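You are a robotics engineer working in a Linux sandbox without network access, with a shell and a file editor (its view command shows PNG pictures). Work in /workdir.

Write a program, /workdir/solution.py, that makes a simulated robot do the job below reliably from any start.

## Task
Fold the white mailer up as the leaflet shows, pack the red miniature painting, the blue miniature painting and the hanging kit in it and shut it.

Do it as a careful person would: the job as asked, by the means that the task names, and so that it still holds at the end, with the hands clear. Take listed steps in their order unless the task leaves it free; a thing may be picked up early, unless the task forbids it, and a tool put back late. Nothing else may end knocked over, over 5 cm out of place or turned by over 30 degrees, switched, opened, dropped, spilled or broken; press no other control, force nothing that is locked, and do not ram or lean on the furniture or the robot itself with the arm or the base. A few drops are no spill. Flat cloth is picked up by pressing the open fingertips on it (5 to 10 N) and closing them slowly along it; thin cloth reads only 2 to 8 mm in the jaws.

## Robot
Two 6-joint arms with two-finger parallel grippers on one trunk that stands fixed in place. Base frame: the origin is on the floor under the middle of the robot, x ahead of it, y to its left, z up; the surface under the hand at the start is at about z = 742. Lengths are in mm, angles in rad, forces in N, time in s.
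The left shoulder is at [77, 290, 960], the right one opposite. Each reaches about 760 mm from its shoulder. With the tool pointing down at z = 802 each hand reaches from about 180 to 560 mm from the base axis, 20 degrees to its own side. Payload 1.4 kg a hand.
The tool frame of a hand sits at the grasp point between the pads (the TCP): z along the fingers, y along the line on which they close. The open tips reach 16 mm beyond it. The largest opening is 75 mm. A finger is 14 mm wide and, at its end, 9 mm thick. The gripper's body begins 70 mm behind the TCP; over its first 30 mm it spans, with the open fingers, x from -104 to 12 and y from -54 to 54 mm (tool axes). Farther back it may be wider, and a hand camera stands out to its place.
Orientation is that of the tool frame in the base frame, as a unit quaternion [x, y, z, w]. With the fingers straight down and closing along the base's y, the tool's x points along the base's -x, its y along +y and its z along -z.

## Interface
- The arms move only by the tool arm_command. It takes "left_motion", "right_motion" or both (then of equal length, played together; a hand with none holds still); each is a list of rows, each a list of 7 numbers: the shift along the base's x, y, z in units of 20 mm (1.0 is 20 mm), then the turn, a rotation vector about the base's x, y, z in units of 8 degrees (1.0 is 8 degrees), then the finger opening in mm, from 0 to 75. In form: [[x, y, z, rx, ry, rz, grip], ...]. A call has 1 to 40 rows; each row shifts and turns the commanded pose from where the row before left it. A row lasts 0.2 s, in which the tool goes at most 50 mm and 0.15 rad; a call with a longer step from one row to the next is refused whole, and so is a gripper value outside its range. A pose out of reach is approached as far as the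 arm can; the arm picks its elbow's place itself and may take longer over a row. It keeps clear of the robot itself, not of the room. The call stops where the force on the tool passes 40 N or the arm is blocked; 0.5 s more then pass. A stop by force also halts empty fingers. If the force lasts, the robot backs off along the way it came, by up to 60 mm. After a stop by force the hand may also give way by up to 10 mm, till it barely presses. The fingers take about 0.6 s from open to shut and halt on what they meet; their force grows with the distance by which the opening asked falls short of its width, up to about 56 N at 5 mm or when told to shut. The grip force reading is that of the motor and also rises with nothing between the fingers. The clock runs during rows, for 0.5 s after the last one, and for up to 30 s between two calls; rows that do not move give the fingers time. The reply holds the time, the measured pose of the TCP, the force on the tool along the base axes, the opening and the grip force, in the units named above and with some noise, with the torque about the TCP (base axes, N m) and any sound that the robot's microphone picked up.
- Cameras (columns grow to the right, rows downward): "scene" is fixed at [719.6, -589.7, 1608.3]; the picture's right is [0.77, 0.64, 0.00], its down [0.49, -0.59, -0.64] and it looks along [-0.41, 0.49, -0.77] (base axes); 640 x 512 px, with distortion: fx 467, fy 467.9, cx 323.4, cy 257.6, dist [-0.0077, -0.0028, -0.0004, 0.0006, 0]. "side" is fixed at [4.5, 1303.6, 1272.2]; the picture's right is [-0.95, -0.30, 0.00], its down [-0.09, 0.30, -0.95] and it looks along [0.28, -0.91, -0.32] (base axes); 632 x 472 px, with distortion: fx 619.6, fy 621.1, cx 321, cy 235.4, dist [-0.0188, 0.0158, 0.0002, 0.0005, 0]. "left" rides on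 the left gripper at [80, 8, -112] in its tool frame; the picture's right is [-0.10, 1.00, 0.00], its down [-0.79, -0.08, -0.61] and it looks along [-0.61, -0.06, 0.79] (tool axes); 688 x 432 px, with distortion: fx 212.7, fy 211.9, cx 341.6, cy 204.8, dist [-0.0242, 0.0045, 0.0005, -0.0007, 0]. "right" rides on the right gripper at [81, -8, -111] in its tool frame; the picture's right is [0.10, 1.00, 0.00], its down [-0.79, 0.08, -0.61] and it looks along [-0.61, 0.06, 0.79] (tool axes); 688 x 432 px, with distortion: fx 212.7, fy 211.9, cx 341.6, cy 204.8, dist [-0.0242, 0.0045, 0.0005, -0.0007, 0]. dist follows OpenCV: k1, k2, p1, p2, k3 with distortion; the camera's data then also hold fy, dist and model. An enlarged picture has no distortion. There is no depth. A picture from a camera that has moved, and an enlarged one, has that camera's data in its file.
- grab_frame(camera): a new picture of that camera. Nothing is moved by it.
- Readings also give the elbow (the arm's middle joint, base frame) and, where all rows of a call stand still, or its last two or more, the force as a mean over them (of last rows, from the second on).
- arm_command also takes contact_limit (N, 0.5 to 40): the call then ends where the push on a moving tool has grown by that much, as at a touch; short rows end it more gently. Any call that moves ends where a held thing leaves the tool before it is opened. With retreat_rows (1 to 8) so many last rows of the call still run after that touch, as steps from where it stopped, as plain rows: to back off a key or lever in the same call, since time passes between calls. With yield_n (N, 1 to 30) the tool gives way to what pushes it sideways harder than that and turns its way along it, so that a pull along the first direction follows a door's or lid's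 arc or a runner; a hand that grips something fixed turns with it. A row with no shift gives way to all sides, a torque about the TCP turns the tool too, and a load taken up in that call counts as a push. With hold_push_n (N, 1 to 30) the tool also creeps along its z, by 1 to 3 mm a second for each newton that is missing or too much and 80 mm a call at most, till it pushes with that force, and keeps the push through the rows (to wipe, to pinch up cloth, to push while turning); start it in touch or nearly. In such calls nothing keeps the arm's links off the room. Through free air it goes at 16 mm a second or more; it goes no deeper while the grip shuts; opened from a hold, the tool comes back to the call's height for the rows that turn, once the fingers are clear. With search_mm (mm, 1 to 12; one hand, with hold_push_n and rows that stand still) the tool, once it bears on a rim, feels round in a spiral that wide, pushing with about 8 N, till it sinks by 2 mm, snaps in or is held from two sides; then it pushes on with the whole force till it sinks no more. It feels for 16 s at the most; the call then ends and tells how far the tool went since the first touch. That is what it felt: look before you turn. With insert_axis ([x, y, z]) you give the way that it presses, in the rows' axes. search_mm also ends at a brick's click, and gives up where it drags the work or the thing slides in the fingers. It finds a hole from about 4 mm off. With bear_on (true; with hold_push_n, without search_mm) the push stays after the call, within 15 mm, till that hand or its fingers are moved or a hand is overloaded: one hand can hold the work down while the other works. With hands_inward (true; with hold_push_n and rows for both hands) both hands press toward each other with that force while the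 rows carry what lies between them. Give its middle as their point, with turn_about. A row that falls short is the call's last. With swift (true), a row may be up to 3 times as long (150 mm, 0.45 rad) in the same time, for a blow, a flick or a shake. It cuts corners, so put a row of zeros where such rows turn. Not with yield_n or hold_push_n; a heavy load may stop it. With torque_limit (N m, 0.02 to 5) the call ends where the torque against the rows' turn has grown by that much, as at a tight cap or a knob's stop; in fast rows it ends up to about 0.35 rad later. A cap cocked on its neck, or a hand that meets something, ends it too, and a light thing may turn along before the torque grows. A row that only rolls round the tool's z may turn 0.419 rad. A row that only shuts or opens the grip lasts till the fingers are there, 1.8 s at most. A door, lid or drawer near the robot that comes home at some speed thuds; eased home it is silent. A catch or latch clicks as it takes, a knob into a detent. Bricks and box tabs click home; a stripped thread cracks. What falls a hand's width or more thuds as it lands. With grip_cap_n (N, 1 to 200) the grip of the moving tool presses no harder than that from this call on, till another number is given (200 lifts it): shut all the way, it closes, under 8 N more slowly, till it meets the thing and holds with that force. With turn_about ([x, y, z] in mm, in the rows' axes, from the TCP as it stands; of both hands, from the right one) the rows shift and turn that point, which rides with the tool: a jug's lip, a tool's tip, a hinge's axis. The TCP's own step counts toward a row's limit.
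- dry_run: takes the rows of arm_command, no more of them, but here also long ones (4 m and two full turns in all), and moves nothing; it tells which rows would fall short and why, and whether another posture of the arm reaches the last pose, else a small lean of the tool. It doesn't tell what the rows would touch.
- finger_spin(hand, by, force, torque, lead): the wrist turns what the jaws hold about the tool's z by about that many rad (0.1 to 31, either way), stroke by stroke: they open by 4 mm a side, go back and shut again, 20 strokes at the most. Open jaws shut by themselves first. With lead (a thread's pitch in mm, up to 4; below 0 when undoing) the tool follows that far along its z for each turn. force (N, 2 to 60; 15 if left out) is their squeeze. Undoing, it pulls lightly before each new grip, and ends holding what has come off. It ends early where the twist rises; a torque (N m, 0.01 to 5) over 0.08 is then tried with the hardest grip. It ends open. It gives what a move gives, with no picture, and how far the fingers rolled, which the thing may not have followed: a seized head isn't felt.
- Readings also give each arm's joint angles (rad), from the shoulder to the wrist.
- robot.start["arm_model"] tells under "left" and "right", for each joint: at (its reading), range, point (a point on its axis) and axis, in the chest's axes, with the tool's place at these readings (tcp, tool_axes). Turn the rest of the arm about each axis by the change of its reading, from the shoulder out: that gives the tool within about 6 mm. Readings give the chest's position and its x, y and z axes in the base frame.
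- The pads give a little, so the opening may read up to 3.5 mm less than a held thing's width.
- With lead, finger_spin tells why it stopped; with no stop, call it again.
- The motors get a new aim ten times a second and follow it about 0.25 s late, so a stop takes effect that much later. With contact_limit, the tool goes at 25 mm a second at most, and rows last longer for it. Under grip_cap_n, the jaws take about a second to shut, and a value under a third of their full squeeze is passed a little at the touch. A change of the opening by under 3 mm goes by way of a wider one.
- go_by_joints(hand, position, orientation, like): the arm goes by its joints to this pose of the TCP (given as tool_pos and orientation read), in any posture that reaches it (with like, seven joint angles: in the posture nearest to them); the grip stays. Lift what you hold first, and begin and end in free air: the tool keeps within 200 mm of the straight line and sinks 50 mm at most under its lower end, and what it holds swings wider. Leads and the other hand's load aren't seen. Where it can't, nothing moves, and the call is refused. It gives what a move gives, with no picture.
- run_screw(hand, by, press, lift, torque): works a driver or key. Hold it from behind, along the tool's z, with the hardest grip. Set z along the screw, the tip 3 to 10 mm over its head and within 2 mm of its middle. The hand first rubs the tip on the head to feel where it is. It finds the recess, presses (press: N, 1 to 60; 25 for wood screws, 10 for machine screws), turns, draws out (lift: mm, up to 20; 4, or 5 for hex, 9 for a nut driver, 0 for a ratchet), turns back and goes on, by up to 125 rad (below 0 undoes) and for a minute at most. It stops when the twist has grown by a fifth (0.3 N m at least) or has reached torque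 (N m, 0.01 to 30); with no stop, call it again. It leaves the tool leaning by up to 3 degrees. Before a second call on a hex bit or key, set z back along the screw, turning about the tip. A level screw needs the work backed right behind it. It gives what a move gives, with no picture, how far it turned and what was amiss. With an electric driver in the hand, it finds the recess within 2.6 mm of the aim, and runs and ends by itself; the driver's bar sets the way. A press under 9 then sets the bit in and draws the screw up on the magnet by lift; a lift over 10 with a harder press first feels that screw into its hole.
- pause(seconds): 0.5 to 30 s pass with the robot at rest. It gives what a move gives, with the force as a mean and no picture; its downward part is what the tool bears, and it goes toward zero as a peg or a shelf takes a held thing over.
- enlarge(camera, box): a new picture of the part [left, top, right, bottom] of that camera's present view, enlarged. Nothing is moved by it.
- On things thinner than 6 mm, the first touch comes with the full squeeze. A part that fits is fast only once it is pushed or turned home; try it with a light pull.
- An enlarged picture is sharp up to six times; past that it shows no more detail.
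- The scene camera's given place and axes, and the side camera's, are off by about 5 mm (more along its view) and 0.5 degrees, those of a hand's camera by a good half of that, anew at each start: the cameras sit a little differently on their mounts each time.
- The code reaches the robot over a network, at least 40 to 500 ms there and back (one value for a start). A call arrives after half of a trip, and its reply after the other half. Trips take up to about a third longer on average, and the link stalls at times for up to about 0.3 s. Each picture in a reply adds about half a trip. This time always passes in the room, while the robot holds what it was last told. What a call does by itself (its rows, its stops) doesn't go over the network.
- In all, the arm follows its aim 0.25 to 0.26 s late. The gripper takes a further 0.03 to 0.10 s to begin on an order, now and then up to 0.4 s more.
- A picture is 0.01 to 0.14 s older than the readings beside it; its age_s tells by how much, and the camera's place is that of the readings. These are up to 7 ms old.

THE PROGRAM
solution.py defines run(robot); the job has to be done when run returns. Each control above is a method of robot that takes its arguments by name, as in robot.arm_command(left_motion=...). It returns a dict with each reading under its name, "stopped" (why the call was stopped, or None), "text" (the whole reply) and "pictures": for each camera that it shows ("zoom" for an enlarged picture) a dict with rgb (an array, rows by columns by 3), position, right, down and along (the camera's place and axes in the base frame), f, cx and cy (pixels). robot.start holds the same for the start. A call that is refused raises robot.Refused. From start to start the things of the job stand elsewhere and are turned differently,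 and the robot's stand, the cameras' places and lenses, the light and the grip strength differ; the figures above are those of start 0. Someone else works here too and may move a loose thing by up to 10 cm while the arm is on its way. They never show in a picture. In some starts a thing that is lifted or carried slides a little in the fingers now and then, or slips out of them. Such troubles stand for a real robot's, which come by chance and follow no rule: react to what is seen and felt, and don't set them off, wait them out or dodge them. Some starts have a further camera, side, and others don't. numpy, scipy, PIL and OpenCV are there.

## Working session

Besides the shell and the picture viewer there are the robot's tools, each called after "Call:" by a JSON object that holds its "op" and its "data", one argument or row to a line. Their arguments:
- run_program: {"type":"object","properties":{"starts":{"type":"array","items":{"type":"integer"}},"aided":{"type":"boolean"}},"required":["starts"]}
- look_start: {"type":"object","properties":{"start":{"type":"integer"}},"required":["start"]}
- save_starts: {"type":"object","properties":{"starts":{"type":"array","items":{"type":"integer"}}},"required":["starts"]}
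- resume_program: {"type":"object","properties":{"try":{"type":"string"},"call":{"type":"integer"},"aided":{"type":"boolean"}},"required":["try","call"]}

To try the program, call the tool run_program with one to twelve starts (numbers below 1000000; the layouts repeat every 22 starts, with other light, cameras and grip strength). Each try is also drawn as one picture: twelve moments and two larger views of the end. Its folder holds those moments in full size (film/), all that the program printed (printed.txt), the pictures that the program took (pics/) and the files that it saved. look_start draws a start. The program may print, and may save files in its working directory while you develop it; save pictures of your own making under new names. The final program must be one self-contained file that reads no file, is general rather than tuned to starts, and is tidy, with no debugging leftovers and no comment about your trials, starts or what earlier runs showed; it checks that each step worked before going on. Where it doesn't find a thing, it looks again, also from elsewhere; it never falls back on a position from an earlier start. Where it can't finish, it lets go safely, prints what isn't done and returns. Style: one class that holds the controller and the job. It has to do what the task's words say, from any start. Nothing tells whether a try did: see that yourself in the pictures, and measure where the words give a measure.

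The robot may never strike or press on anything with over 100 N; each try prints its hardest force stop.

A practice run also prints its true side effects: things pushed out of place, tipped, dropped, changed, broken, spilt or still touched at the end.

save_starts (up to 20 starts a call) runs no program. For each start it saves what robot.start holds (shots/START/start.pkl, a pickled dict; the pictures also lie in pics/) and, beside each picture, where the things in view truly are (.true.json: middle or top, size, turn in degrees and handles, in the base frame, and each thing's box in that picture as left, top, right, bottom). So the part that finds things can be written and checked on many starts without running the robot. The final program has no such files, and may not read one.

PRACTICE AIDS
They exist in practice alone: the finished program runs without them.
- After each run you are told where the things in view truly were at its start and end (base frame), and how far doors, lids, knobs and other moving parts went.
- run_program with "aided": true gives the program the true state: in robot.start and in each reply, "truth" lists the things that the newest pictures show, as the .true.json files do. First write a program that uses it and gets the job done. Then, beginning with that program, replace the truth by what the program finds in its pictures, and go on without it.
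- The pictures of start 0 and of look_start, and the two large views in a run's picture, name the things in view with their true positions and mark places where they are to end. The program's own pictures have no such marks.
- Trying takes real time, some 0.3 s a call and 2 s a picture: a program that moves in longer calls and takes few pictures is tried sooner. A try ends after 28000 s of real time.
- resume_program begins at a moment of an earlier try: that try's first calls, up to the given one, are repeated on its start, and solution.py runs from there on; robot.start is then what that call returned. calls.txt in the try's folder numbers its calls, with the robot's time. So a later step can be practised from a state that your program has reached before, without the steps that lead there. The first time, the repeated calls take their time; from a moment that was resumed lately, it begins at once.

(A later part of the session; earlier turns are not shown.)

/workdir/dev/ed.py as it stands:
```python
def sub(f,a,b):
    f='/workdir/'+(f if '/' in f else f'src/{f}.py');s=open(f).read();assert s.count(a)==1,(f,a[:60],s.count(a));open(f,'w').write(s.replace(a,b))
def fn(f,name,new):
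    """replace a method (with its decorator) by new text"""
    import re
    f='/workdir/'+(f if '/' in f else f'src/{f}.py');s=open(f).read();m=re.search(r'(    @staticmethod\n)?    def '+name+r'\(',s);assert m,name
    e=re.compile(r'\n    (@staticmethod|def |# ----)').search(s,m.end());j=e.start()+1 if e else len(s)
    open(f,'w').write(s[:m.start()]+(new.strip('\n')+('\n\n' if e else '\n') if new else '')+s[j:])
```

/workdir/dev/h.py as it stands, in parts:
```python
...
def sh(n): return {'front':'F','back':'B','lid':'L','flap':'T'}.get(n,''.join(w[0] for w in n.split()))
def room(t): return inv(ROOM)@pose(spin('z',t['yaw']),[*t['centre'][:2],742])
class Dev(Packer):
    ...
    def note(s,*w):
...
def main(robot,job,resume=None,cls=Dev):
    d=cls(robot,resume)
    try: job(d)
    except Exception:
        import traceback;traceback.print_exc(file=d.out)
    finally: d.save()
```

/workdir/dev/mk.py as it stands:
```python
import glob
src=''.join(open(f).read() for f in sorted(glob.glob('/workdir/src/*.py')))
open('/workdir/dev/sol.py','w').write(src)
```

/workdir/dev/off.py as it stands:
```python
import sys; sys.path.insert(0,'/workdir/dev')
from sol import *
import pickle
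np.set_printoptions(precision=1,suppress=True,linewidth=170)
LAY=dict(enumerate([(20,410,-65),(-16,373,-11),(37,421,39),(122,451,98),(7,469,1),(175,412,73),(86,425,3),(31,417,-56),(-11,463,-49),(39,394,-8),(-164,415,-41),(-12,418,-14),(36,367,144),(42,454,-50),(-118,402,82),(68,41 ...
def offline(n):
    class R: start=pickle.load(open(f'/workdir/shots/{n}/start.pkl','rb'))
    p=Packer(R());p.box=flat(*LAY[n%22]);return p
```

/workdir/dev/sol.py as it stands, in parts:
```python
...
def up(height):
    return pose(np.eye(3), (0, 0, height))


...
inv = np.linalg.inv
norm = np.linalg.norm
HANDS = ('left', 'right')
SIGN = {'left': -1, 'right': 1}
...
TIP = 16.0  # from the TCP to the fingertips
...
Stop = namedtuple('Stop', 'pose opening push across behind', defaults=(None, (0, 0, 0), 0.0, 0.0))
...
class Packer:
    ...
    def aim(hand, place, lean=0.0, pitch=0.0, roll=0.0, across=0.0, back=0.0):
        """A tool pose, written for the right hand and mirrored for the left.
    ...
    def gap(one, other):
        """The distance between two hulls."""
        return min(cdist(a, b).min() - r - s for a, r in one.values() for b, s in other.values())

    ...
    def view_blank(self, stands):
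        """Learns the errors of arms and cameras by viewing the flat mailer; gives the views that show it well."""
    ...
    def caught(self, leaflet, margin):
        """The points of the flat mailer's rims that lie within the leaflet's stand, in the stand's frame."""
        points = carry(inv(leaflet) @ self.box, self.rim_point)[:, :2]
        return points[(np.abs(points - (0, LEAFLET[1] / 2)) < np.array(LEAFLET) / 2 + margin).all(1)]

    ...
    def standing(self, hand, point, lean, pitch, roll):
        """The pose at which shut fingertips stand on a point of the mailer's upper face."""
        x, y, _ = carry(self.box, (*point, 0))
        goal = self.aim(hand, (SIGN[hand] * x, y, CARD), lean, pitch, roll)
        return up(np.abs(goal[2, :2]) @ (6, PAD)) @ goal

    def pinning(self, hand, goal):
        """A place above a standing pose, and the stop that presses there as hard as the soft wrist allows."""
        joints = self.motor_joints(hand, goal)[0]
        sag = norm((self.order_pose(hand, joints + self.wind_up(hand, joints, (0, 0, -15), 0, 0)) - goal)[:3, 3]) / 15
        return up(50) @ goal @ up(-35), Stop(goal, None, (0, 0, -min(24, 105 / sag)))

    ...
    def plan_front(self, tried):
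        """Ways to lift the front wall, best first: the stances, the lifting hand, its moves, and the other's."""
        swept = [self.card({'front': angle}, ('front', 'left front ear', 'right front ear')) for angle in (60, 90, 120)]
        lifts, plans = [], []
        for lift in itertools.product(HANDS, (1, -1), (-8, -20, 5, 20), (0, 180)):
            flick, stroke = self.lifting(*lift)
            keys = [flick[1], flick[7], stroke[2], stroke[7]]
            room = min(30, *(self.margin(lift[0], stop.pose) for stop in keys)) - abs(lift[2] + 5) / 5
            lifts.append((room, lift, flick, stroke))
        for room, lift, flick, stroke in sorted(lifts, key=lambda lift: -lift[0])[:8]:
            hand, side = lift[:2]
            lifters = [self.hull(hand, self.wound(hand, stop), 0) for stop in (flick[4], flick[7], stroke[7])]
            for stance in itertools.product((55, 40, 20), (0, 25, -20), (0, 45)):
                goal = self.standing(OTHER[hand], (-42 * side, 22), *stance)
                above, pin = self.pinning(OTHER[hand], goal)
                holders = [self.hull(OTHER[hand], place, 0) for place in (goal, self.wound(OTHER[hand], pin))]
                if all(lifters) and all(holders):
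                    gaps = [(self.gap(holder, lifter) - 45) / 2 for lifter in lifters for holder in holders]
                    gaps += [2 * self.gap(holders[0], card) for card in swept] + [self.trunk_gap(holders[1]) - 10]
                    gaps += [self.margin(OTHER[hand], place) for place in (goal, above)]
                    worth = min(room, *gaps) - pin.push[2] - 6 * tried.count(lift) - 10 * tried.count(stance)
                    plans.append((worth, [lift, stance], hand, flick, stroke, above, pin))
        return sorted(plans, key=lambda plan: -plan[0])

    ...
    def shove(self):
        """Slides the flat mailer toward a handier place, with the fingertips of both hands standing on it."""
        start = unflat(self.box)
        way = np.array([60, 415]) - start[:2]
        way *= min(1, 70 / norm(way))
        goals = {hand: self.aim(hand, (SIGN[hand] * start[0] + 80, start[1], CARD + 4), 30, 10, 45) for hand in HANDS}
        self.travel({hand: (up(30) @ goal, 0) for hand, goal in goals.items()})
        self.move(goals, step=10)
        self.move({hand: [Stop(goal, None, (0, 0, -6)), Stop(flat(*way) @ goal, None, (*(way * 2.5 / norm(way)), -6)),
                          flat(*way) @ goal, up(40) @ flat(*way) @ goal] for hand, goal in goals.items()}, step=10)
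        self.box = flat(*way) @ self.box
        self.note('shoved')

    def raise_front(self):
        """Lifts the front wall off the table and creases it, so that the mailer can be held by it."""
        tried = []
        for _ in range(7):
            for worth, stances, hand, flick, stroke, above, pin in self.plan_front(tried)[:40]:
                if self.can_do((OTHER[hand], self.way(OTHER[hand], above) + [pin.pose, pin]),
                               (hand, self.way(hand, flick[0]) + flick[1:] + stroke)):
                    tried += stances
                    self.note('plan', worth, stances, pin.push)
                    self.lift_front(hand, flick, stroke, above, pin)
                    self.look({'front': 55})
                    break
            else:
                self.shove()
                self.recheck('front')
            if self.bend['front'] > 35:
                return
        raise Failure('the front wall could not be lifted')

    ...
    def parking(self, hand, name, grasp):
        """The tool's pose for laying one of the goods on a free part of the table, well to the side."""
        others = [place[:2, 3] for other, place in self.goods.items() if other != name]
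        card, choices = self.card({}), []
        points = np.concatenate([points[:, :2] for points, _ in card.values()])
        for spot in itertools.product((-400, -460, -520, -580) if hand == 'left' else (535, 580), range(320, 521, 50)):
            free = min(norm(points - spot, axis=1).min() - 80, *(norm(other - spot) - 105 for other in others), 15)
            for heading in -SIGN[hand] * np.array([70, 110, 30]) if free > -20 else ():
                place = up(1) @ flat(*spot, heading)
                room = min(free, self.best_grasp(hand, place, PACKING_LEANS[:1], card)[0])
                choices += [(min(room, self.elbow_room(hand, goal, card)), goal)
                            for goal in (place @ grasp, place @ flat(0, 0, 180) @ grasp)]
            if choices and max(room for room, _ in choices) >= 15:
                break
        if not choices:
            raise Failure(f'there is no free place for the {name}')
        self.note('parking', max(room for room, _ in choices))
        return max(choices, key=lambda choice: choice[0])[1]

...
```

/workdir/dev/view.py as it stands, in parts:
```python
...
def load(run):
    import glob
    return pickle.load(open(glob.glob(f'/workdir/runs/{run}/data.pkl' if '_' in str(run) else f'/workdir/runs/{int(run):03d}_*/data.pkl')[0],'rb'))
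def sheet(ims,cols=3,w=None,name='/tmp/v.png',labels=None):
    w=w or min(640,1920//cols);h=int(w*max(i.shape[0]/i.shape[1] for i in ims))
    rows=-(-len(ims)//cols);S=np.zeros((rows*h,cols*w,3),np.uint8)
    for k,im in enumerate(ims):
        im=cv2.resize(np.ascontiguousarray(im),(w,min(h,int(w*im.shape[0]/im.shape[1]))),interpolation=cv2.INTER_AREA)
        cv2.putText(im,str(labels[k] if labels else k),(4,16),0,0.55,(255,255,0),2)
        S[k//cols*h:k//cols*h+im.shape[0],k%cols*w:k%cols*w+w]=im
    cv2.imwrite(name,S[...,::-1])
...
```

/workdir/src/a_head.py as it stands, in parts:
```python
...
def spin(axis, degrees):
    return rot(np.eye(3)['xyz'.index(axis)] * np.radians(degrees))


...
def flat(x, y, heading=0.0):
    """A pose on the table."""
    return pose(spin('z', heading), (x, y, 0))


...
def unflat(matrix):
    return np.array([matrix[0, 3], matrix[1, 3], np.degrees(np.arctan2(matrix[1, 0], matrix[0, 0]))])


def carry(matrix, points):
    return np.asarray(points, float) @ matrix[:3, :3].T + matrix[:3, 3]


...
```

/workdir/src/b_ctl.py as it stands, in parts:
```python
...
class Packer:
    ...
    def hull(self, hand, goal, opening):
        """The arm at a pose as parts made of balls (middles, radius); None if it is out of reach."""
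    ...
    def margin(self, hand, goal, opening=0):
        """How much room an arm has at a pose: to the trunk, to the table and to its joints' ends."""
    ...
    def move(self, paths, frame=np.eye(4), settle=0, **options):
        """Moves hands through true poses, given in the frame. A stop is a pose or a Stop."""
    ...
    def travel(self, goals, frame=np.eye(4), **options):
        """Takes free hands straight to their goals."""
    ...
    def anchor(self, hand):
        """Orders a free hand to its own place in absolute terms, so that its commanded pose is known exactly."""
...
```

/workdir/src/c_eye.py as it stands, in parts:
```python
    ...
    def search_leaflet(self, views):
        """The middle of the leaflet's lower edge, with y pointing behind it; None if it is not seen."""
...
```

```bash
cd /workdir/dev; cat > e2.py <<'EOF'
from ed import *
sub('e_fold',"""            lifts.append((room, lift, flick, stroke))
""","""            landing = carry(flick[2].pose, (0, -SIGN[lift[0]] * flick[2].across, TIP))
            if not -12 < landing[1] - self.brink < 10:  # else the finger would catch on the table's edge
                lifts.append((room, lift, flick, stroke))
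""")
sub('e_fold',"""        way = np.array([60, 415]) - start[:2]
        way *= min(1, 70 / norm(way))
""","""        way = np.array([60, max(415, self.brink + 165)]) - start[:2]
        way *= np.clip(norm(way), 30, 70) / norm(way)
""")
sub('e_fold',"""        for _ in range(7):
            for worth, stances, hand, flick, stroke, above, pin in self.plan_front(tried)[:40]:
""","""        for attempt in range(9):
            plans = self.plan_front(tried) if attempt % 3 < 2 or self.bend['front'] > 15 else []
            for worth, stances, hand, flick, stroke, above, pin in plans[:40]:
""")
sub('e_goods',"""        for spot in itertools.product((-400, -460, -520, -580) if hand == 'left' else (535, 580), range(320, 521, 50)):
""","""        for spot in itertools.product((-400, -460, -520, -580) if hand == 'left' else (535, 580),
                                      np.arange(max(320, self.brink + 65), 521, 50)):
""")
EOF
python3 e2.py; python3 mk.py; cat x93.py; cat ../runs/093_start18/log.txt | cut -c1-200; cat ../runs/093_start4/log.txt | cut -c1-200
```

```text
import sys; sys.path.insert(0,'/workdir/dev')
from h import *
class D(Dev):
    def tr(s,tag=''):
        L=s.things.get('leaflet')
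        if L: P=room(L)@flat(0,-96.5)
        print('      ',tag,'box',unflat(s.tb),L and ('leaf',unflat(P),'corner',carry(inv(s.tb)@P,(210,0,0))[:2]),{sh(k):v for k,v in s.tang.items() if abs(v)>.8})
def run(robot): main(robot,job,cls=D)
def job(d):
    d.K=dict(X=(-60,120,20),size=600)
    d.BLIND=1
    for h in HANDS: d.anchor(h)
    views=d.view_blank([((190, 400, 220), 0, 20, 0)])
    print([v['camera'] for v in views])
    leaflet=d.search_leaflet(views)
    leaflet=d.tb@inv(d.box)@leaflet;d.box=d.tb;d.errors={h:np.zeros(24) for h in HANDS}
    points=d.caught(leaflet,10);along=min(180,points[points[:,1]<points[:,1].min()+15,0].mean())
    def bar(y,push=0):
        x,y,_=carry(leaflet,(along,y,0))
        return Stop(d.aim('left',(-x,y,28),15,50,90),0,(0,push,0))
    goal=d.standing('right',(40,20),50,0,45)
    above,pin=d.pinning('right',goal);print(pin.push)
    d.travel({'left':bar(-30),'right':(above,0)});d.note('near')
    d.move({'right':[up(10)@goal,up(-6)@goal,pin]},step=12);d.note('pinned')
    for y,f in((5,0),(20,4),(35,6),(50,8)):
        d.move({'left':bar(y,f)},step=6);d.note(f'push{y}')
    way=np.array([35,-45.])
    for share in(0,.5,1):
        d.move({'right':Stop(flat(*way*share)@goal,None,(*way*10/norm(way),-14))},step=8);d.note('pull')
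    d.move({'right':[flat(*way)@goal,up(60)@flat(*way)@goal],'left':up(40)@bar(-30).pose});d.note('off')
    views=d.view_blank([((190, 400, 220), 0, 20, 0)]);leaflet=d.search_leaflet(views)
    print(unflat(leaflet),carry(inv(d.box)@leaflet,(210,0,0)),len(d.caught(leaflet,4)));d.tr()
    d.call('pause',seconds=10);d.tr()
   calibrated 2 [0.3 0.4] [ -8.6 413.5   7. ]
['left', 'right']
(0, 0, np.float64(-20.6831711885337))
[13] near l:[-174.5  177.2   21.3] l19 p48 F[-0.2 -1.   3.3] w0.2 r:[73.1 14.3 76.8] l50 p4 F[-0.7 -1.9  1.3] w0.0
       near box [ -9. 413.   5.] None {'lw': -1.0}
[17] pinned l:[-174.2  177.6   21.7] l19 p48 F[-0.3 -1.3  2.1] w0.2 r:[47.8 15.8  2.9] l49 p3 F[ 0.8 -3.2 22.3] w0.0
       pinned box [ -9. 414.   5.] None {'lw': -1.0}
[19] push5 l:[-166.   204.1   19.3] l18 p46 F[-0.9 -9.3  5.3] w0.2 r:[47.1 17.1  2.8] l49 p4 F[ 0.4 -1.8 21.7] w0.0
       push5 box [-10. 416.   4.] None {'lw': -1.0, 'L': 3.5}
[21] push20 l:[-155.2  223.1   22.3] l21 p47 F[ -2.5 -13.4   4. ] w0.2 r:[47.1 21.2  2.7] l49 p4 F[-0.4  0.5 20.6] w0.0
       push20 box [-12. 424.   0.] None {'L': 3.5}
[23] push35 l:[-148.7  233.5   22.8] l21 p46 F[  0.9 -10.9   3.6] w0.2 r:[47.7 24.4  2.3] l48 p5 F[-1.  -0.  20.6] w0.0
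       push35 box [-13. 430.  -2.] None {'L': 3.2}
[25] push50 l:[-139.1  248.7   24. ] l23 p46 F[ -0.1 -15.6   4.7] w0.2 r:[48.  30.4  2.2] l48 p6 F[-1.   0.5 19.3] w0.0
       push50 box [-14. 440.  -5.] None {'L': 3.1}
   !! 16 stopped in row 7 (right hand): the arm was blocked (hand on something outside); the commanded pose is now the measured one []
[27] pull l:[-136.1  244.9   22.6] l23 p45 F[0.7 0.4 0.4] w0.2 r:[43.5 36.9 10.3] l51 p7 F[ 1.1  1.9 -0.5] w0.0
       pull box [-14. 441.  -6.] None {'L': 3.0}
   !! 17 stopped in row 21 (right hand): the arm was blocked (hand on something outside); the commanded pose is now the measured one []
[33] pull l:[-133.8  244.9   23.4] l24 p45 F[-0.6 -0.7 -0.5] w0.2 r:[54.3 17.3  9.8] l50 p7 F[-0.3  0.6 -1.1] w0.0
       pull box [-14. 440.  -6.] None {'L': 2.9}
   !! 18 stopped in row 21 (right hand): the arm was blocked (hand on something outside); the commanded pose is now the measured one []
[38] pull l:[-130.1  243.1   23. ] l24 p44 F[-0.7 -0.8  0.9] w0.2 r:[68.7 -5.1  9.9] l50 p7 F[ 0.3  1.5 -0.9] w0.0
       pull box [-12. 438.  -7.] None {'L': 2.7}
[40] off l:[-171.   181.    63.8] l20 p48 F[ 1.   1.4 -0.7] w0.2 r:[ 82.  -44.4  54.4] l47 p2 F[ 0.   0.  -3.1] w0.0
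       off box [-11. 436.  -7.] None {'L': 2.7}
   calibrated 2 [0.2 0.2] [-11.1 436.5  -5.4]
[-337.   663.1   -5.1] [-136.   195.9    0. ] 7
        box [-11. 436.  -7.] None {'L': 2.7}
        box [-11. 436.  -7.] None {'L': 2.7}
   calibrated 2 [0.3 0.1] [  4.3 473.7   6. ]
['left', 'right']
(0, 0, np.float64(-19.1086846281543))
[14] near l:[-106.4  152.3   22.3] l18 p49 F[ 0.3 -0.   0.6] w0.0 r:[65.7 20.5 77.3] l50 p3 F[-0.1 -2.9  1. ] w0.0
       near box [  8. 483.   7.] None {'L': 1.4}
[18] pinned l:[-106.3  152.4   21.9] l18 p49 F[-0.4 -1.8  1. ] w0.0 r:[50.2 25.7  3.4] l47 p4 F[-2.4 -2.4 14.8] w0.0
       pinned box [ 12. 487.   7.] None {'lo': 1.0, 'L': 1.0}
   !! 12 stopped in row 2 (right hand): the force on the tool passed its limit at 40 N (the readings are from after the stop); the commanded pose is now the measured one []
[19] push5 l:[-105.8  155.9   21.5] l19 p49 F[ 0.6  2.4 -0.2] w0.0 r:[47.  28.6 12.5] l50 p5 F[-0.7 -3.6  0.8] w0.0
       push5 box [ 12. 489.   7.] None {'L': 1.6}
[22] push20 l:[-102.6  219.    51.7] l21 p53 F[-1.9 -6.5  2. ] w0.0 r:[49.3 33.  12.1] l49 p5 F[-0.5  0.2  2.9] w0.0
       push20 box [ 21. 506.   7.] None {'L': 1.0}
[24] push35 l:[-103.2  239.9   63.1] l23 p55 F[-3.4 -9.   3.4] w0.0 r:[49.2 33.1 12.1] l49 p5 F[ 2.3 -0.8  2.5] w0.0
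       push35 box [ 25. 523.   8.] None {'L': 1.1}
[26] push50 l:[-104.2  251.7   69.5] l21 p55 F[-3.1 -8.9  4.6] w0.0 r:[49.1 32.8 12. ] l49 p5 F[-0.1 -0.9  2.4] w0.0
       push50 box [ 26. 531.   9.] None {'L': 1.0}
   !! 16 stopped in row 3 (right hand): the force on the tool passed its limit at 40 N (the readings are from after the stop); the commanded pose is now the measured one []
[27] pull l:[-104.   250.2   71.1] l20 p55 F[-0.1 -0.9 -0.2] w0.0 r:[50.5 33.2 14.1] l49 p5 F[-0.2  5.2 -0.4] w0.0
       pull box [ 25. 530.   8.] None {'L': 1.3}
[32] pull l:[-102.9  251.1   72.1] l21 p56 F[-0.4 -0.5  0.1] w0.0 r:[ 83.6 -13.9   3.2] l46 p2 F[ 5.   7.4 19.2] w0.0
       pull box [ 29. 527.   6.] ('leaf', array([-263.6,  679.9,    5. ]), 'corner', array([-65. , 178.9])) {'rfe': 0.9, 'L': 1.1}
[33] pull l:[-100.9  251.7   73.5] l22 p56 F[ 0.5 -0.5  0. ] w0.0 r:[ 91.5 -29.7   2.9] l46 p3 F[-1.   8.4 16.2] w0.0
       pull box [ 30. 523.   4.] ('leaf', array([-257.9,  683.6,    3. ]), 'corner', array([-66.1, 176.7])) {'rfe': 0.9, 'L': 1.2}
[35] off l:[-107.7  151.3   55.7] l19 p48 F[ 0.4  2.  -1.1] w0.0 r:[ 73.6 -29.6  60.8] l49 p2 F[ 0.5  3.3 -2.5] w0.0
       off box [ 24. 519.   3.] None {'L': 1.0}
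   calibrated 2 [0.3 0.1] [ -2.1 520.    4.8]
[-351.2  672.3    4.6] [-125.   180.4    0. ] 12
        box [  3. 523.   3.] None {'L': 1.0}
        box [-21. 524.   3.] None {'L': 1.0}
```

```bash
cd /workdir/dev; python3 - <<'EOF'
from view import *
for n in (18,4):
    D=load(f'093_start{n}');print([(i,p['camera'],p['tag']) for i,p in enumerate(D['pics'])])
A=load('093_start18')['pics'];B=load('093_start4')['pics']
sheet([A[3]['rgb'],A[5]['rgb'],A[-1]['rgb'],B[3]['rgb'],B[5]['rgb'],B[-1]['rgb']],3)
EOF
```

```text
[(0, 'left', ''), (1, 'right', ''), (2, 'scene', ''), (3, 'left', ''), (4, 'right', ''), (5, 'left', ''), (6, 'right', ''), (7, 'scene', ''), (8, 'left', ''), (9, 'right', '')]
[(0, 'left', ''), (1, 'right', ''), (2, 'scene', ''), (3, 'left', ''), (4, 'right', ''), (5, 'left', ''), (6, 'right', ''), (7, 'scene', ''), (8, 'left', ''), (9, 'right', '')]
```

View /tmp/v.png

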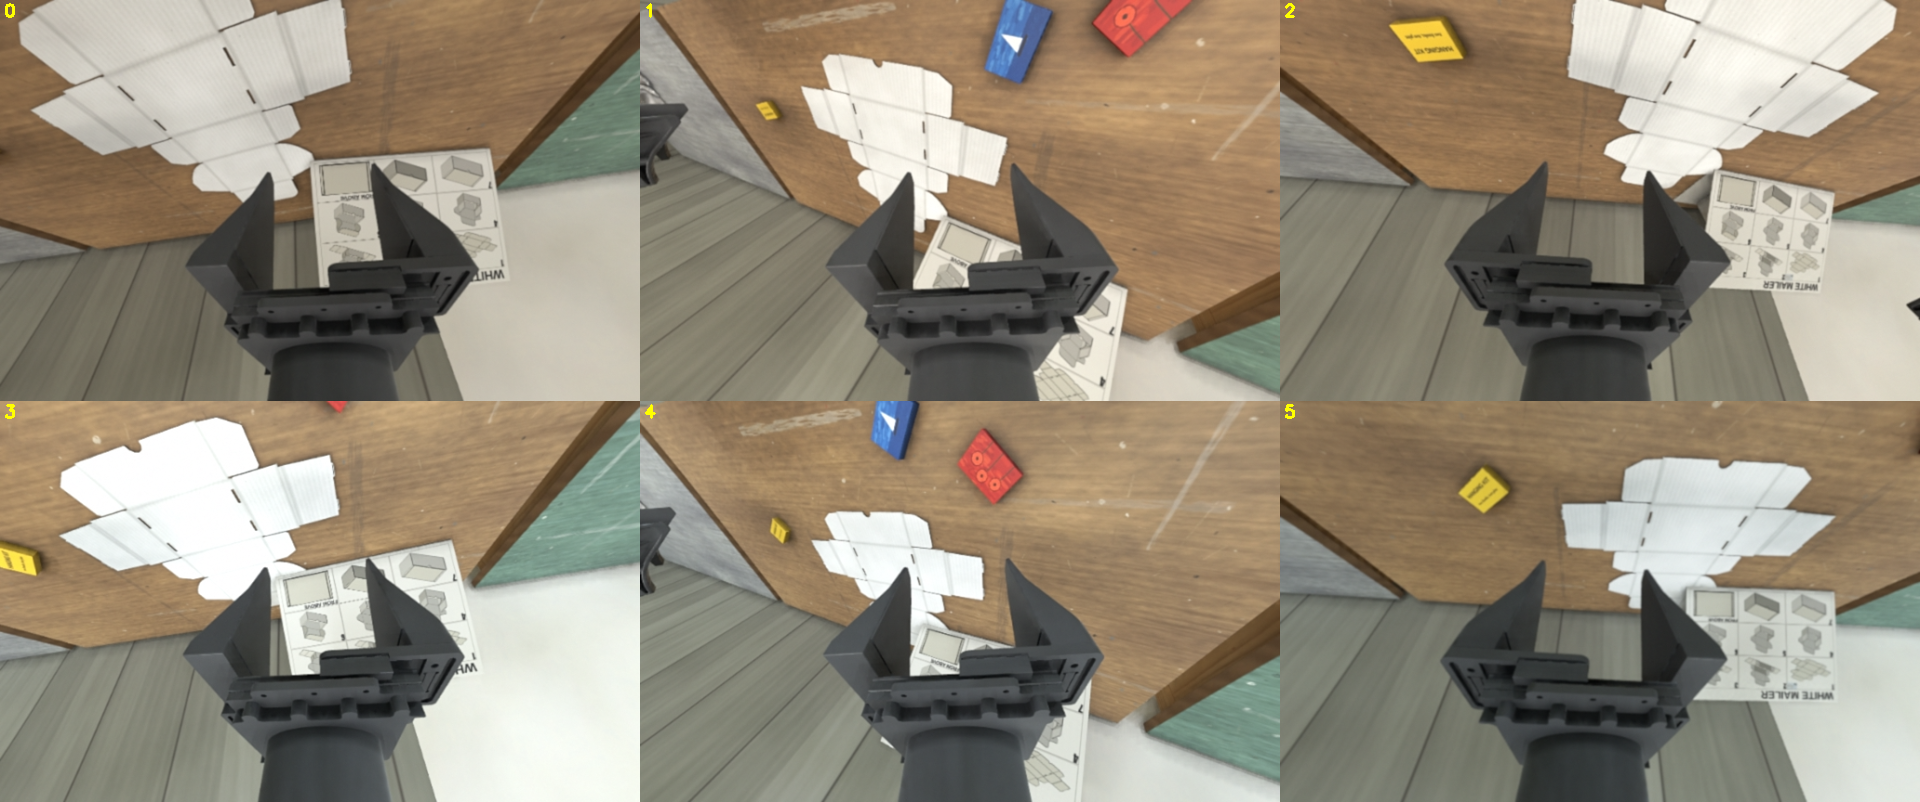

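```bash
cd /workdir/dev; cat > t1.py <<'EOF'
from off import *
for n,corner in((18,(-136,198)),(4,(-66,181))):
    p=offline(n);leaf=p.box@flat(*corner)@flat(-210,0)
    if n==4: p.box=flat(12,487,7);leaf=p.box@flat(*corner)@flat(-210,0)
    print(n,unflat(leaf))
    for h in(160,210):
      for st in((10,70,90),(10,80,90),(10,60,90),(10,70,0)):
        o=[]
        for more in(-20,70):
            x,y,z=carry(leaf,(180,.486*h+more,h));g=p.aim('left',(-x,y,z),*st);o.append(round(p.margin('left',g)))
        print(h,st,o,end='; ')
    print()
    x,y,z=carry(leaf,(180,.486*200,200));L=p.hull('left',p.aim('left',(-x,y,z),10,70,90),0)
    for pt in((-55,160),(-55,100),(-60,40)):
      for st in((45,25,45),(40,40,45),(30,20,45),(20,10,45)):
        g=p.standing('right',pt,*st);H=p.hull('right',g,0)
        print(pt,st,round(p.margin('right',g)),H and round(p.gap(H,L)),H and round(p.pinning('right',g)[1].push[2]),end='; ')
      print()
EOF
python3 t1.py
```

```text
18 [-370.9  580.1    5. ]
160 (10, 70, 90) [120, 116]; 160 (10, 80, 90) [91, 111]; 160 (10, 60, 90) [125, 119]; 160 (10, 70, 0) [103, 103]; 210 (10, 70, 90) [119, 115]; 210 (10, 80, 90) [112, 111]; 210 (10, 60, 90) [123, 118]; 210 (10, 70, 0) [153, 152]; 
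(-55, 160) (45, 25, 45) 10 44 -11; (-55, 160) (40, 40, 45) -4 58 -10; (-55, 160) (30, 20, 45) 47 19 -12; (-55, 160) (20, 10, 45) -99 None None; 
(-55, 100) (45, 25, 45) 10 79 -11; (-55, 100) (40, 40, 45) -4 94 -10; (-55, 100) (30, 20, 45) 47 43 -13; (-55, 100) (20, 10, 45) 25 -6 -17; 
(-60, 40) (45, 25, 45) 10 122 -12; (-60, 40) (40, 40, 45) -4 120 -11; (-60, 40) (30, 20, 45) 47 80 -14; (-60, 40) (20, 10, 45) 75 45 -18; 
4 [-284.  633.    7.]
160 (10, 70, 90) [128, -99]; 160 (10, 80, 90) [117, 82]; 160 (10, 60, 90) [135, -99]; 160 (10, 70, 0) [103, -99]; 210 (10, 70, 90) [126, -99]; 210 (10, 80, 90) [116, -99]; 210 (10, 60, 90) [128, -99]; 210 (10, 70, 0) [153, -99]; 
(-55, 160) (45, 25, 45) 10 2 -10; (-55, 160) (40, 40, 45) -4 16 -9; (-55, 160) (30, 20, 45) -99 None None; (-55, 160) (20, 10, 45) -99 None None; 
(-55, 100) (45, 25, 45) 10 38 -11; (-55, 100) (40, 40, 45) -4 60 -10; (-55, 100) (30, 20, 45) 47 0 -13; (-55, 100) (20, 10, 45) -99 None None; 
(-60, 40) (45, 25, 45) 10 81 -12; (-60, 40) (40, 40, 45) -4 78 -10; (-60, 40) (30, 20, 45) 47 32 -14; (-60, 40) (20, 10, 45) 52 2 -17; 
```

```bash
cd /workdir/dev; cat > x96.py <<'EOF'
import sys; sys.path.insert(0,'/workdir/dev')
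from h import *
class D(Dev):
    def tr(s,tag=''):
        L=s.things.get('leaflet')
        if L: P=room(L)@flat(0,-96.5)
        print('      ',tag,'box',unflat(s.tb),L and ('leaf',unflat(P),L.get('tilt'),'corner',carry(inv(s.tb)@P,(210,0,0))[:2]),{sh(k):v for k,v in s.tang.items() if abs(v)>.8})
def run(robot): main(robot,job,cls=D)
def job(d):
    d.K=dict(X=(-140,220,60),size=520,cam='scene')
    for h in HANDS: d.anchor(h)
    views=d.view_blank([((190, 400, 220), 0, 20, 0)])
    leaflet=d.search_leaflet(views)
    leaflet=d.tb@inv(d.box)@leaflet;d.box=d.tb;d.errors={h:np.zeros(24) for h in HANDS}
    far=d.box[1,3]>440
    def bar(tip,off=0,push=0):
        turn=spin('x',-tip)
        x,y,z=carry(leaflet,turn@((180,.486*185-193-off,185))+(0,193,0))
        return Stop(d.aim('left',(-x,y,z),10,78,90),0,(0,push,0))
    goal=d.standing('right',(-60,40) if far else (-55,100),30,20,45)
    above,pin=d.pinning('right',goal);print(pin.push)
    d.travel({'left':bar(0,30),'right':(above,0)});d.note('near')
    d.move({'right':[up(10)@goal,up(-6)@goal,pin]},step=12);d.note('pinned')
    for tip,f in((0,2),(4,4),(8,5),(12,6),(16,6),(8,2),(0,0)):
        try: d.move({'left':bar(tip,0,f),'right':pin._replace(push=(0,-f/2,pin.push[2]))},step=6)
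        except Failure as e: print(e)
        d.note(f'tip{tip}')
    d.move({'right':[goal,up(60)@goal],'left':bar(0,40).pose});d.note('off')
    views=d.view_blank([((190, 400, 220), 0, 20, 0)]);leaflet=d.search_leaflet(views)
    print(unflat(leaflet),carry(inv(d.box)@leaflet,(210,0,0)),len(d.caught(leaflet,4)));d.tr()
EOF
cp x96.py ../solution.py
```

```text
(no output)
```

Call:
{"op": "run_program", "data": {
  "starts": [18,4],
  "aided": true
}}

```text
start 18: the program ran to its end; ended at 50 s after 39 calls; force stops 0; side effects: none; picture: runs/096_start18/film.png
truly, at the start (base frame, mm): white mailer middle [413.0, 9.0, 744.0], turned -85.0 degrees; red miniature painting middle [258.0, 377.0, 750.0], turned 145.0 degrees; white mailer inside top [417.0, 9.0, 745.0], turned -85.0 degrees; blue miniature painting middle [290.0, 258.0, 750.0], turned 162.0 degrees; hanging kit middle [423.0, -422.0, 750.0], turned -80.0 degrees; white mailer right front ear middle [333.0, -114.0, 744.0], turned to 0.4 degrees (shut 90.0, open 0.0); white mailer left inner wall middle [394.0, 217.0, 744.0], turned to 0.0 degrees (shut 90.0, open 0.0); white mailer left wall top middle [398.0, 178.0, 744.0], turned to -0.0 degrees (shut 90.0, open 0.0); white mailer front wall middle [321.0, 1.0, 744.0], turned to 0.2 degrees (shut 90.0, open 0.0); white mailer left outer wall middle [402.0, 139.0, 744.0], turned to 0.0 degrees (shut 90.0, open 0.0); white mailer right outer wall middle [425.0, -120.0, 744.0], turned to -0.0 degrees (shut 90.0, open 0.0); white mailer left front ear middle [312.0, 115.0, 744.0], turned to 0.3 degrees (shut 90.0, open 0.0); white mailer right wall top middle [429.0, -160.0, 744.0], turned to 0.0 degrees (shut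 90.0, open 0.0); white mailer right inner wall middle [433.0, -199.0, 744.0], turned to 0.1 degrees (shut 90.0, open 0.0); white mailer left back ear middle [494.0, 132.0, 744.0], turned to 0.5 degrees (shut 90.0, open 0.0); white mailer right back ear middle [515.0, -97.0, 744.0], turned to 0.3 degrees (shut 90.0, open 0.0)
truly, at the end (base frame, mm): white mailer middle [415.0, 19.0, 744.0], turned -82.0 degrees; red miniature painting middle [258.0, 377.0, 750.0], turned 145.0 degrees; white mailer inside top [418.0, 19.0, 745.0], turned -82.0 degrees; blue miniature painting middle [290.0, 258.0, 750.0], turned 162.0 degrees; hanging kit middle [423.0, -422.0, 750.0], turned -80.0 degrees; white mailer left wall top middle [392.0, 187.0, 744.0], turned to -0.0 degrees (shut 90.0, open 0.0); white mailer left inner wall middle [387.0, 226.0, 744.0], turned to 0.0 degrees (shut 90.0, open 0.0); white mailer left outer wall middle [397.0, 148.0, 744.0], turned to 0.0 degrees (shut 90.0, open 0.0); white mailer right inner wall middle [442.0, -188.0, 744.0], turned to 0.1 degrees (shut 90.0, open 0.0); white mailer right wall top middle [437.0, -149.0, 744.0], turned to 0.0 degrees (shut 90.0, open 0.0); white mailer right outer wall middle [432.0, -110.0, 744.0], turned to -0.0 degrees (shut 90.0, open 0.0); white mailer right front ear middle [339.0, -107.0, 744.0], turned to 0.3 degrees (shut 90.0, open 0.0); white mailer left back ear middle [490.0, 145.0, 744.0], turned to 0.5 degrees (shut 90.0, open 0.0); white mailer left front ear middle [309.0, 121.0, 744.0], turned to 0.3 degrees (shut 90.0, open 0.0); white mailer right back ear middle [520.0, -83.0, 744.0], turned to 0.4 degrees (shut 90.0, open 0.0); white mailer left lid wing middle [582.0, 151.0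, 746.0], turned to -1.0 degrees (shut 90.0, open 0.0)
truly, parts that move: white mailer right front ear turns from 90 (shut) to 0 (open) degrees: 0.4 at the start, 0.3 to 0.4 on the way, 0.3 at the end; white mailer left inner wall turns from 90 (shut) to 0 (open) degrees: 0 at the start, 0 to 0 on the way, 0 at the end; white mailer left wall top turns from 90 (shut) to 0 (open) degrees: -0 at the start, -0 to -0 on the way, -0 at the end; white mailer front wall turns from 90 (shut) to 0 (open) degrees: 0.2 at the start, 0.2 to 0.2 on the way, 0.2 at the end; white mailer left outer wall turns from 90 (shut) to 0 (open) degrees: 0 at the start, 0 to 0 on the way, 0 at the end; white mailer right outer wall turns from 90 (shut) to 0 (open) degrees: -0 at the start, -0 to 0.1 on the way, -0 at the end; white mailer left front ear turns from 90 (shut) to 0 (open) degrees: 0.3 at the start, 0.3 to 0.3 on the way, 0.3 at the end; white mailer right wall top turns from 90 (shut) to 0 (open) degrees: 0 at the start, 0 to 0 on the way, 0 at the end

start 4: the program ran to its end; ended at 57 s after 39 calls; force stops 8, the hardest at 40 N; side effects: none; picture: runs/096_start4/film.png
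truly, at the start (base frame, mm): white mailer middle [469.0, -7.0, 744.0], turned -89.0 degrees; red miniature painting middle [316.0, 238.0, 750.0], turned -133.0 degrees; white mailer inside top [473.0, -7.0, 745.0], turned -89.0 degrees; blue miniature painting middle [259.0, 93.0, 750.0], turned 147.0 degrees; hanging kit middle [468.0, -373.0, 750.0], turned 128.0 degrees; white mailer left front ear middle [376.0, 106.0, 744.0], turned to 0.5 degrees (shut 90.0, open 0.0); white mailer right front ear middle [379.0, -124.0, 743.0], turned to 0.3 degrees (shut 90.0, open 0.0); white mailer left wall top middle [466.0, 163.0, 744.0], turned to 0.4 degrees (shut 90.0, open 0.0); white mailer left inner wall middle [466.0, 202.0, 744.0], turned to 0.4 degrees (shut 90.0, open 0.0); white mailer left outer wall middle [467.0, 123.0, 744.0], turned to -0.0 degrees (shut 90.0, open 0.0); white mailer front wall middle [376.0, -9.0, 744.0], turned to 0.0 degrees (shut 90.0, open 0.0); white mailer right outer wall middle [471.0, -137.0, 743.0], turned to 0.1 degrees (shut 90.0, open 0.0); white mailer right wall top middle [472.0, -177.0, 743.0], turned to 0.0 degrees (shut 90.0, open 0.0); white mailer right inner wall middle [472.0, -216.0, 743.0], turned to 0.1 degrees (shut 90.0, open 0.0); white mailer left back ear middle [559.0, 109.0, 744.0], turned to 0.2 degrees (shut 90.0, open 0.0); white mailer right back ear middle [562.0, -121.0, 744.0], turned to 0.4 degrees (shut 90.0, open 0.0)
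truly, at the end (base frame, mm): white mailer middle [527.0, -10.0, 744.0], turned -80.0 degrees; red miniature painting middle [316.0, 238.0, 750.0], turned -133.0 degrees; white mailer inside top [531.0, -9.0, 745.0], turned -80.0 degrees; blue miniature painting middle [259.0, 93.0, 750.0], turned 147.0 degrees; hanging kit middle [468.0, -373.0, 750.0], turned 128.0 degrees; white mailer right front ear middle [457.0, -140.0, 744.0], turned to -0.1 degrees (shut 90.0, open 0.0); white mailer left inner wall middle [490.0, 196.0, 744.0], turned to 0.4 degrees (shut 90.0, open 0.0); white mailer left wall top middle [497.0, 157.0, 744.0], turned to 0.4 degrees (shut 90.0, open 0.0); white mailer left front ear middle [417.0, 87.0, 744.0], turned to 0.4 degrees (shut 90.0, open 0.0); white mailer left outer wall middle [504.0, 118.0, 744.0], turned to 0.1 degrees (shut 90.0, open 0.0); white mailer right wall top middle [556.0, -177.0, 744.0], turned to -0.1 degrees (shut 90.0, open 0.0); white mailer right outer wall middle [549.0, -138.0, 744.0], turned to -0.3 degrees (shut 90.0, open 0.0); white mailer right inner wall middle [563.0, -216.0, 744.0], turned to -0.0 degrees (shut 90.0, open 0.0); white mailer front wall middle [436.0, -26.0, 744.0], turned to 0.0 degrees (shut 90.0, open 0.0); white mailer left back ear middle [597.0, 119.0, 744.0], turned to 0.5 degrees (shut 90.0, open 0.0); white mailer right back ear middle [637.0, -108.0, 744.0], turned to -0.5 degrees (shut 90.0, open 0.0)
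truly, parts that move: white mailer left front ear turns from 90 (shut) to 0 (open) degrees: 0.5 at the start, 0.3 to 0.6 on the way, 0.4 at the end; white mailer right front ear turns from 90 (shut) to 0 (open) degrees: 0.3 at the start, -0.6 to 0.5 on the way, -0.1 at the end; white mailer left wall top turns from 90 (shut) to 0 (open) degrees: 0.4 at the start, 0.4 to 0.5 on the way, 0.4 at the end; white mailer left inner wall turns from 90 (shut) to 0 (open) degrees: 0.4 at the start, 0.3 to 0.5 on the way, 0.4 at the end; white mailer left outer wall turns from 90 (shut) to 0 (open) degrees: -0 at the start, -0.1 to 0.4 on the way, 0.1 at the end; white mailer front wall turns from 90 (shut) to 0 (open) degrees: 0 at the start, 0 to 0.4 on the way, 0 at the end; white mailer right outer wall turns from 90 (shut) to 0 (open) degrees: 0.1 at the start, -0.4 to 0.1 on the way, -0.3 at the end; white mailer right wall top turns from 90 (shut) to 0 (open) degrees: 0 at the start, -0.1 to 0.1 on the way, -0.1 at the end
```

```bash
cd /workdir/dev; cat ../runs/096_start18/log.txt ../runs/096_start4/log.txt | cut -c1-190; python3 - <<'EOF'
from view import *
ims=[];lab=[]
for n in (18,4):
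    for p in load(f'096_start{n}')['pics']:
        if p['tag'] in('pinned','tip8','tip16','off') and f"{n}{p['tag']}" not in lab: ims.append(p['rgb']);lab.append(f"{n}{p['tag']}")
sheet(ims,4,labels=lab)
EOF
```

```text
   calibrated 2 [41.   0.6] [ 43.  324.9   8.1]
(0, 0, np.float64(-13.341695409820867))
   !! 10 None ['right hand out of reach, approached as far as the arm can: row 7 (row 7: the arm would meet the other arm; short by 15.0 mm and 0.035 rad)']
[11] near l:[-134.7  139.7  194.2] l7 p46 F[-1.1  0.9  3.1] w0.2 r:[-20.2  78.   86. ] l26 p22 F[ 2.2 -4.9  0.5] w0.0
       near box [ -9. 413.   5.] None {'lw': -1.0, 'L': 4.1}
[16] pinned l:[-134.7  140.4  194.9] l7 p47 F[-0.2  0.2  1.3] w0.2 r:[-34.   89.6   0.9] l25 p22 F[ 0.4 -1.2 12.9] w0.0
       pinned box [ -9. 414.   5.] None {'lw': -1.0, 'L': 4.0}
   !! 15 stopped in row 32 (right hand): the arm was blocked (forearm on the other arm); the commanded pose is now the measured one []
[24] tip0 l:[-97.4 329.5 200.3] l30 p78 F[0.1 2.  0.1] w0.2 r:[-40.5  94.9   7.1] l28 p22 F[0.1 0.7 0.4] w0.0
       tip0 box [-10. 414.   5.] None {'lw': -0.9, 'L': 3.4}
[29] tip4 l:[-95.8 346.  195. ] l38 p76 F[-0.9 -3.   2. ] w0.2 r:[-36.9  87.6   0.2] l25 p19 F[ 7.8 -8.5 20.1] w0.0
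       tip4 box [-10. 414.   5.] None {'lw': -1.1, 'L': 3.9}
[30] tip8 l:[-93.6 356.6 196.4] l36 p76 F[ -7.3 -11.8   1.3] w0.2 r:[-37.9  88.1   1.4] l25 p19 F[ 2.   3.4 19.5] w0.0
       tip8 box [-10. 414.   5.] None {'lw': -1.0, 'L': 3.2}
[32] tip12 l:[-93.3 368.5 201.9] l36 p77 F[-5.8 -9.2  0.9] w0.2 r:[-36.9  87.1   0.3] l24 p19 F[ 4.6 -1.  19.3] w0.0
       tip12 box [-10. 414.   5.] None {'lw': -1.0, 'L': 3.2}
[33] tip16 l:[-94.3 380.3 205.1] l38 p77 F[-1.8 -5.7 -0.7] w0.2 r:[-37.3  87.    0.4] l24 p19 F[ 3.7 -1.2 19.9] w0.0
       tip16 box [-10. 414.   5.] None {'lw': -0.9, 'L': 3.3}
[36] tip8 l:[-95.4 356.8 197.4] l36 p76 F[ 5.3 13.3 -1.6] w0.2 r:[-37.7  89.4   0.9] l24 p20 F[ 3.  -2.8 21.4] w0.0
       tip8 box [-10. 415.   6.] None {'lw': -1.3, 'L': 4.2}
[38] tip0 l:[-98.5 336.1 200.5] l39 p78 F[0.3 6.  1.2] w0.2 r:[-38.   90.5   0.9] l25 p20 F[ 4.6 -6.2 19.5] w0.0
       tip0 box [-10. 416.   6.] None {'lw': -1.2, 'L': 3.8}
   !! 29 None ['left hand out of reach, approached as far as the arm can: row 2 (row 2: the arm would meet the other arm; short by 7.0 mm and 0.0 rad)', 'right hand out of reach, approached 
[39] off l:[-103.4  311.8  200.4] l38 p79 F[-0.4 10.6 -0.6] w0.2 r:[-39.2  91.6   2.3] l25 p20 F[ 4.6 -6.  12.2] w0.0
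       off box [-10. 416.   6.] None {'lw': -1.5, 'L': 4.5}
   calibrated 2 [0.3 0.3] [-19.  414.2   9.3]
[-394.6  598.1   -4.8] [-137.3  191.1    0. ] 8
        box [-19. 415.   8.] None {'lw': -1.0, 'L': 3.0}
   calibrated 2 [0.3 0.1] [  4.3 473.    5.8]
(0, 0, np.float64(-13.59203067552188))
   !! 10 None ['left hand out of reach, approached as far as the arm can: row 7 (row 7: the arm would meet the other arm; short by 11.0 mm and 0.052 rad)']
[13] near l:[-159.4   71.1  198.4] l5 p45 F[-1.1 -1.6 -1.1] w0.0 r:[-45.   30.1  78.4] l29 p22 F[ 5.7 -8.4  1.7] w0.0
       near box [  8. 482.   6.] None {'L': 1.3}
   !! 13 stopped in row 10 (right hand): the force on the tool passed its limit at 40 N (the readings are from after the stop); the commanded pose is now the measured one []
[16] pinned l:[-159.8   71.1  198.7] l5 p45 F[ 0.4  0.5 -0.4] w0.0 r:[-62.1  48.7  15.8] l30 p23 F[-0.4  1.7  0.7] w0.0
       pinned box [  8. 486.   7.] None {'L': 1.4}
   !! 15 stopped in row 15 (right hand): the force on the tool passed its limit at 40 N (the readings are from after the stop) (forearm on the other arm); the commanded pose is now the measu
[20] tip0 l:[-139.5  148.5  193.3] l2 p58 F[0.3 0.9 0.5] w0.0 r:[-52.2  41.8  14.2] l27 p22 F[-0.7  1.8  0.6] w0.0
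       tip0 box [  9. 486.   8.] None {'L': 1.5}
   !! 17 stopped in row 24 (right hand): the force on the tool passed its limit at 40 N (the readings are from after the stop); the commanded pose is now the measured one []
[26] tip4 l:[-111.4  275.7  203.7] l19 p77 F[ 1.9  3.8 -0.7] w0.0 r:[-45.6  35.   12.1] l27 p20 F[-0.4  0.7  1.7] w0.0
       tip4 box [ 13. 483.   8.] None {'L': 1.3}
   !! 19 stopped in row 15 (right hand): the force on the tool passed its limit at 40 N (the readings are from after the stop); the commanded pose is now the measured one []
[30] tip8 l:[-102.   307.9  224.9] l40 p80 F[1.4 1.2 0.1] w0.0 r:[-43.3  28.5  13. ] l26 p19 F[-0.7  1.   0.6] w0.0
       tip8 box [ 16. 506.   8.] None {'L': 1.3}
   !! 21 stopped in row 12 (right hand): the force on the tool passed its limit at 40 N (the readings are from after the stop); the commanded pose is now the measured one []
[33] tip12 l:[-99.4 319.6 226.7] l40 p80 F[-0.1  0.4  0.1] w0.0 r:[-40.9  25.2  13.5] l25 p19 F[-1.9  1.5 -0.7] w0.0
       tip12 box [ 18. 516.   9.] None {'L': 1.1}
   !! 23 stopped in row 15 (right hand): the force on the tool passed its limit at 40 N (the readings are from after the stop); the commanded pose is now the measured one []
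[37] tip16 l:[-98.9 333.6 217.5] l36 p78 F[-1.1 -1.5 -0.3] w0.0 r:[-40.   20.4  12.5] l25 p18 F[-1.   1.9  1.7] w0.0
       tip16 box [ 18. 529.   9.] None {'L': 1.1}
   !! 25 stopped in row 13 (right hand): the force on the tool passed its limit at 40 N (the readings are from after the stop); the commanded pose is now the measured one []
[41] tip8 l:[-102.2  306.5  205.6] l29 p78 F[-1.7 -2.1  0.9] w0.0 r:[-37.9  24.4  12. ] l24 p19 F[-0.4  1.5  0.1] w0.0
       tip8 box [ 18. 529.   9.] None {'L': 1.1}
   !! 27 stopped in row 11 (right hand): the force on the tool passed its limit at 40 N (the readings are from after the stop); the commanded pose is now the measured one []
[44] tip0 l:[-109.7  278.6  176. ] l20 p77 F[-0.4 -1.  -0.1] w0.0 r:[-34.9  30.8  13.1] l24 p20 F[-0.3  2.8 -0.4] w0.0
       tip0 box [ 19. 528.   9.] ('leaf', array([-280.9,  672. ,    6. ]), 0, 'corner', array([-64. , 178.2])) {'L': 1.1}
   !! 29 stopped in row 1 (left hand): the arm was blocked (forearm on the other arm); the commanded pose is now the measured one ['left hand out of reach, approached as far as the arm can: 
[45] off l:[-110.8  279.2  176.6] l20 p77 F[0.3 0.7 0.3] w0.0 r:[-34.4  31.4  13.3] l24 p20 F[-1.  -0.7 -0.2] w0.0
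       off box [ 18. 528.   9.] ('leaf', array([-282.9,  671. ,    6. ]), 0, 'corner', array([-65.1, 177.4])) {'L': 1.1}
   calibrated 2 [0.3 0.1] [  4.3 524.8  11.8]
[-303.9  651.2    9. ] [-66.2 176.6   0. ] 67
        box [ 10. 527.  10.] None {'L': 1.1}
```

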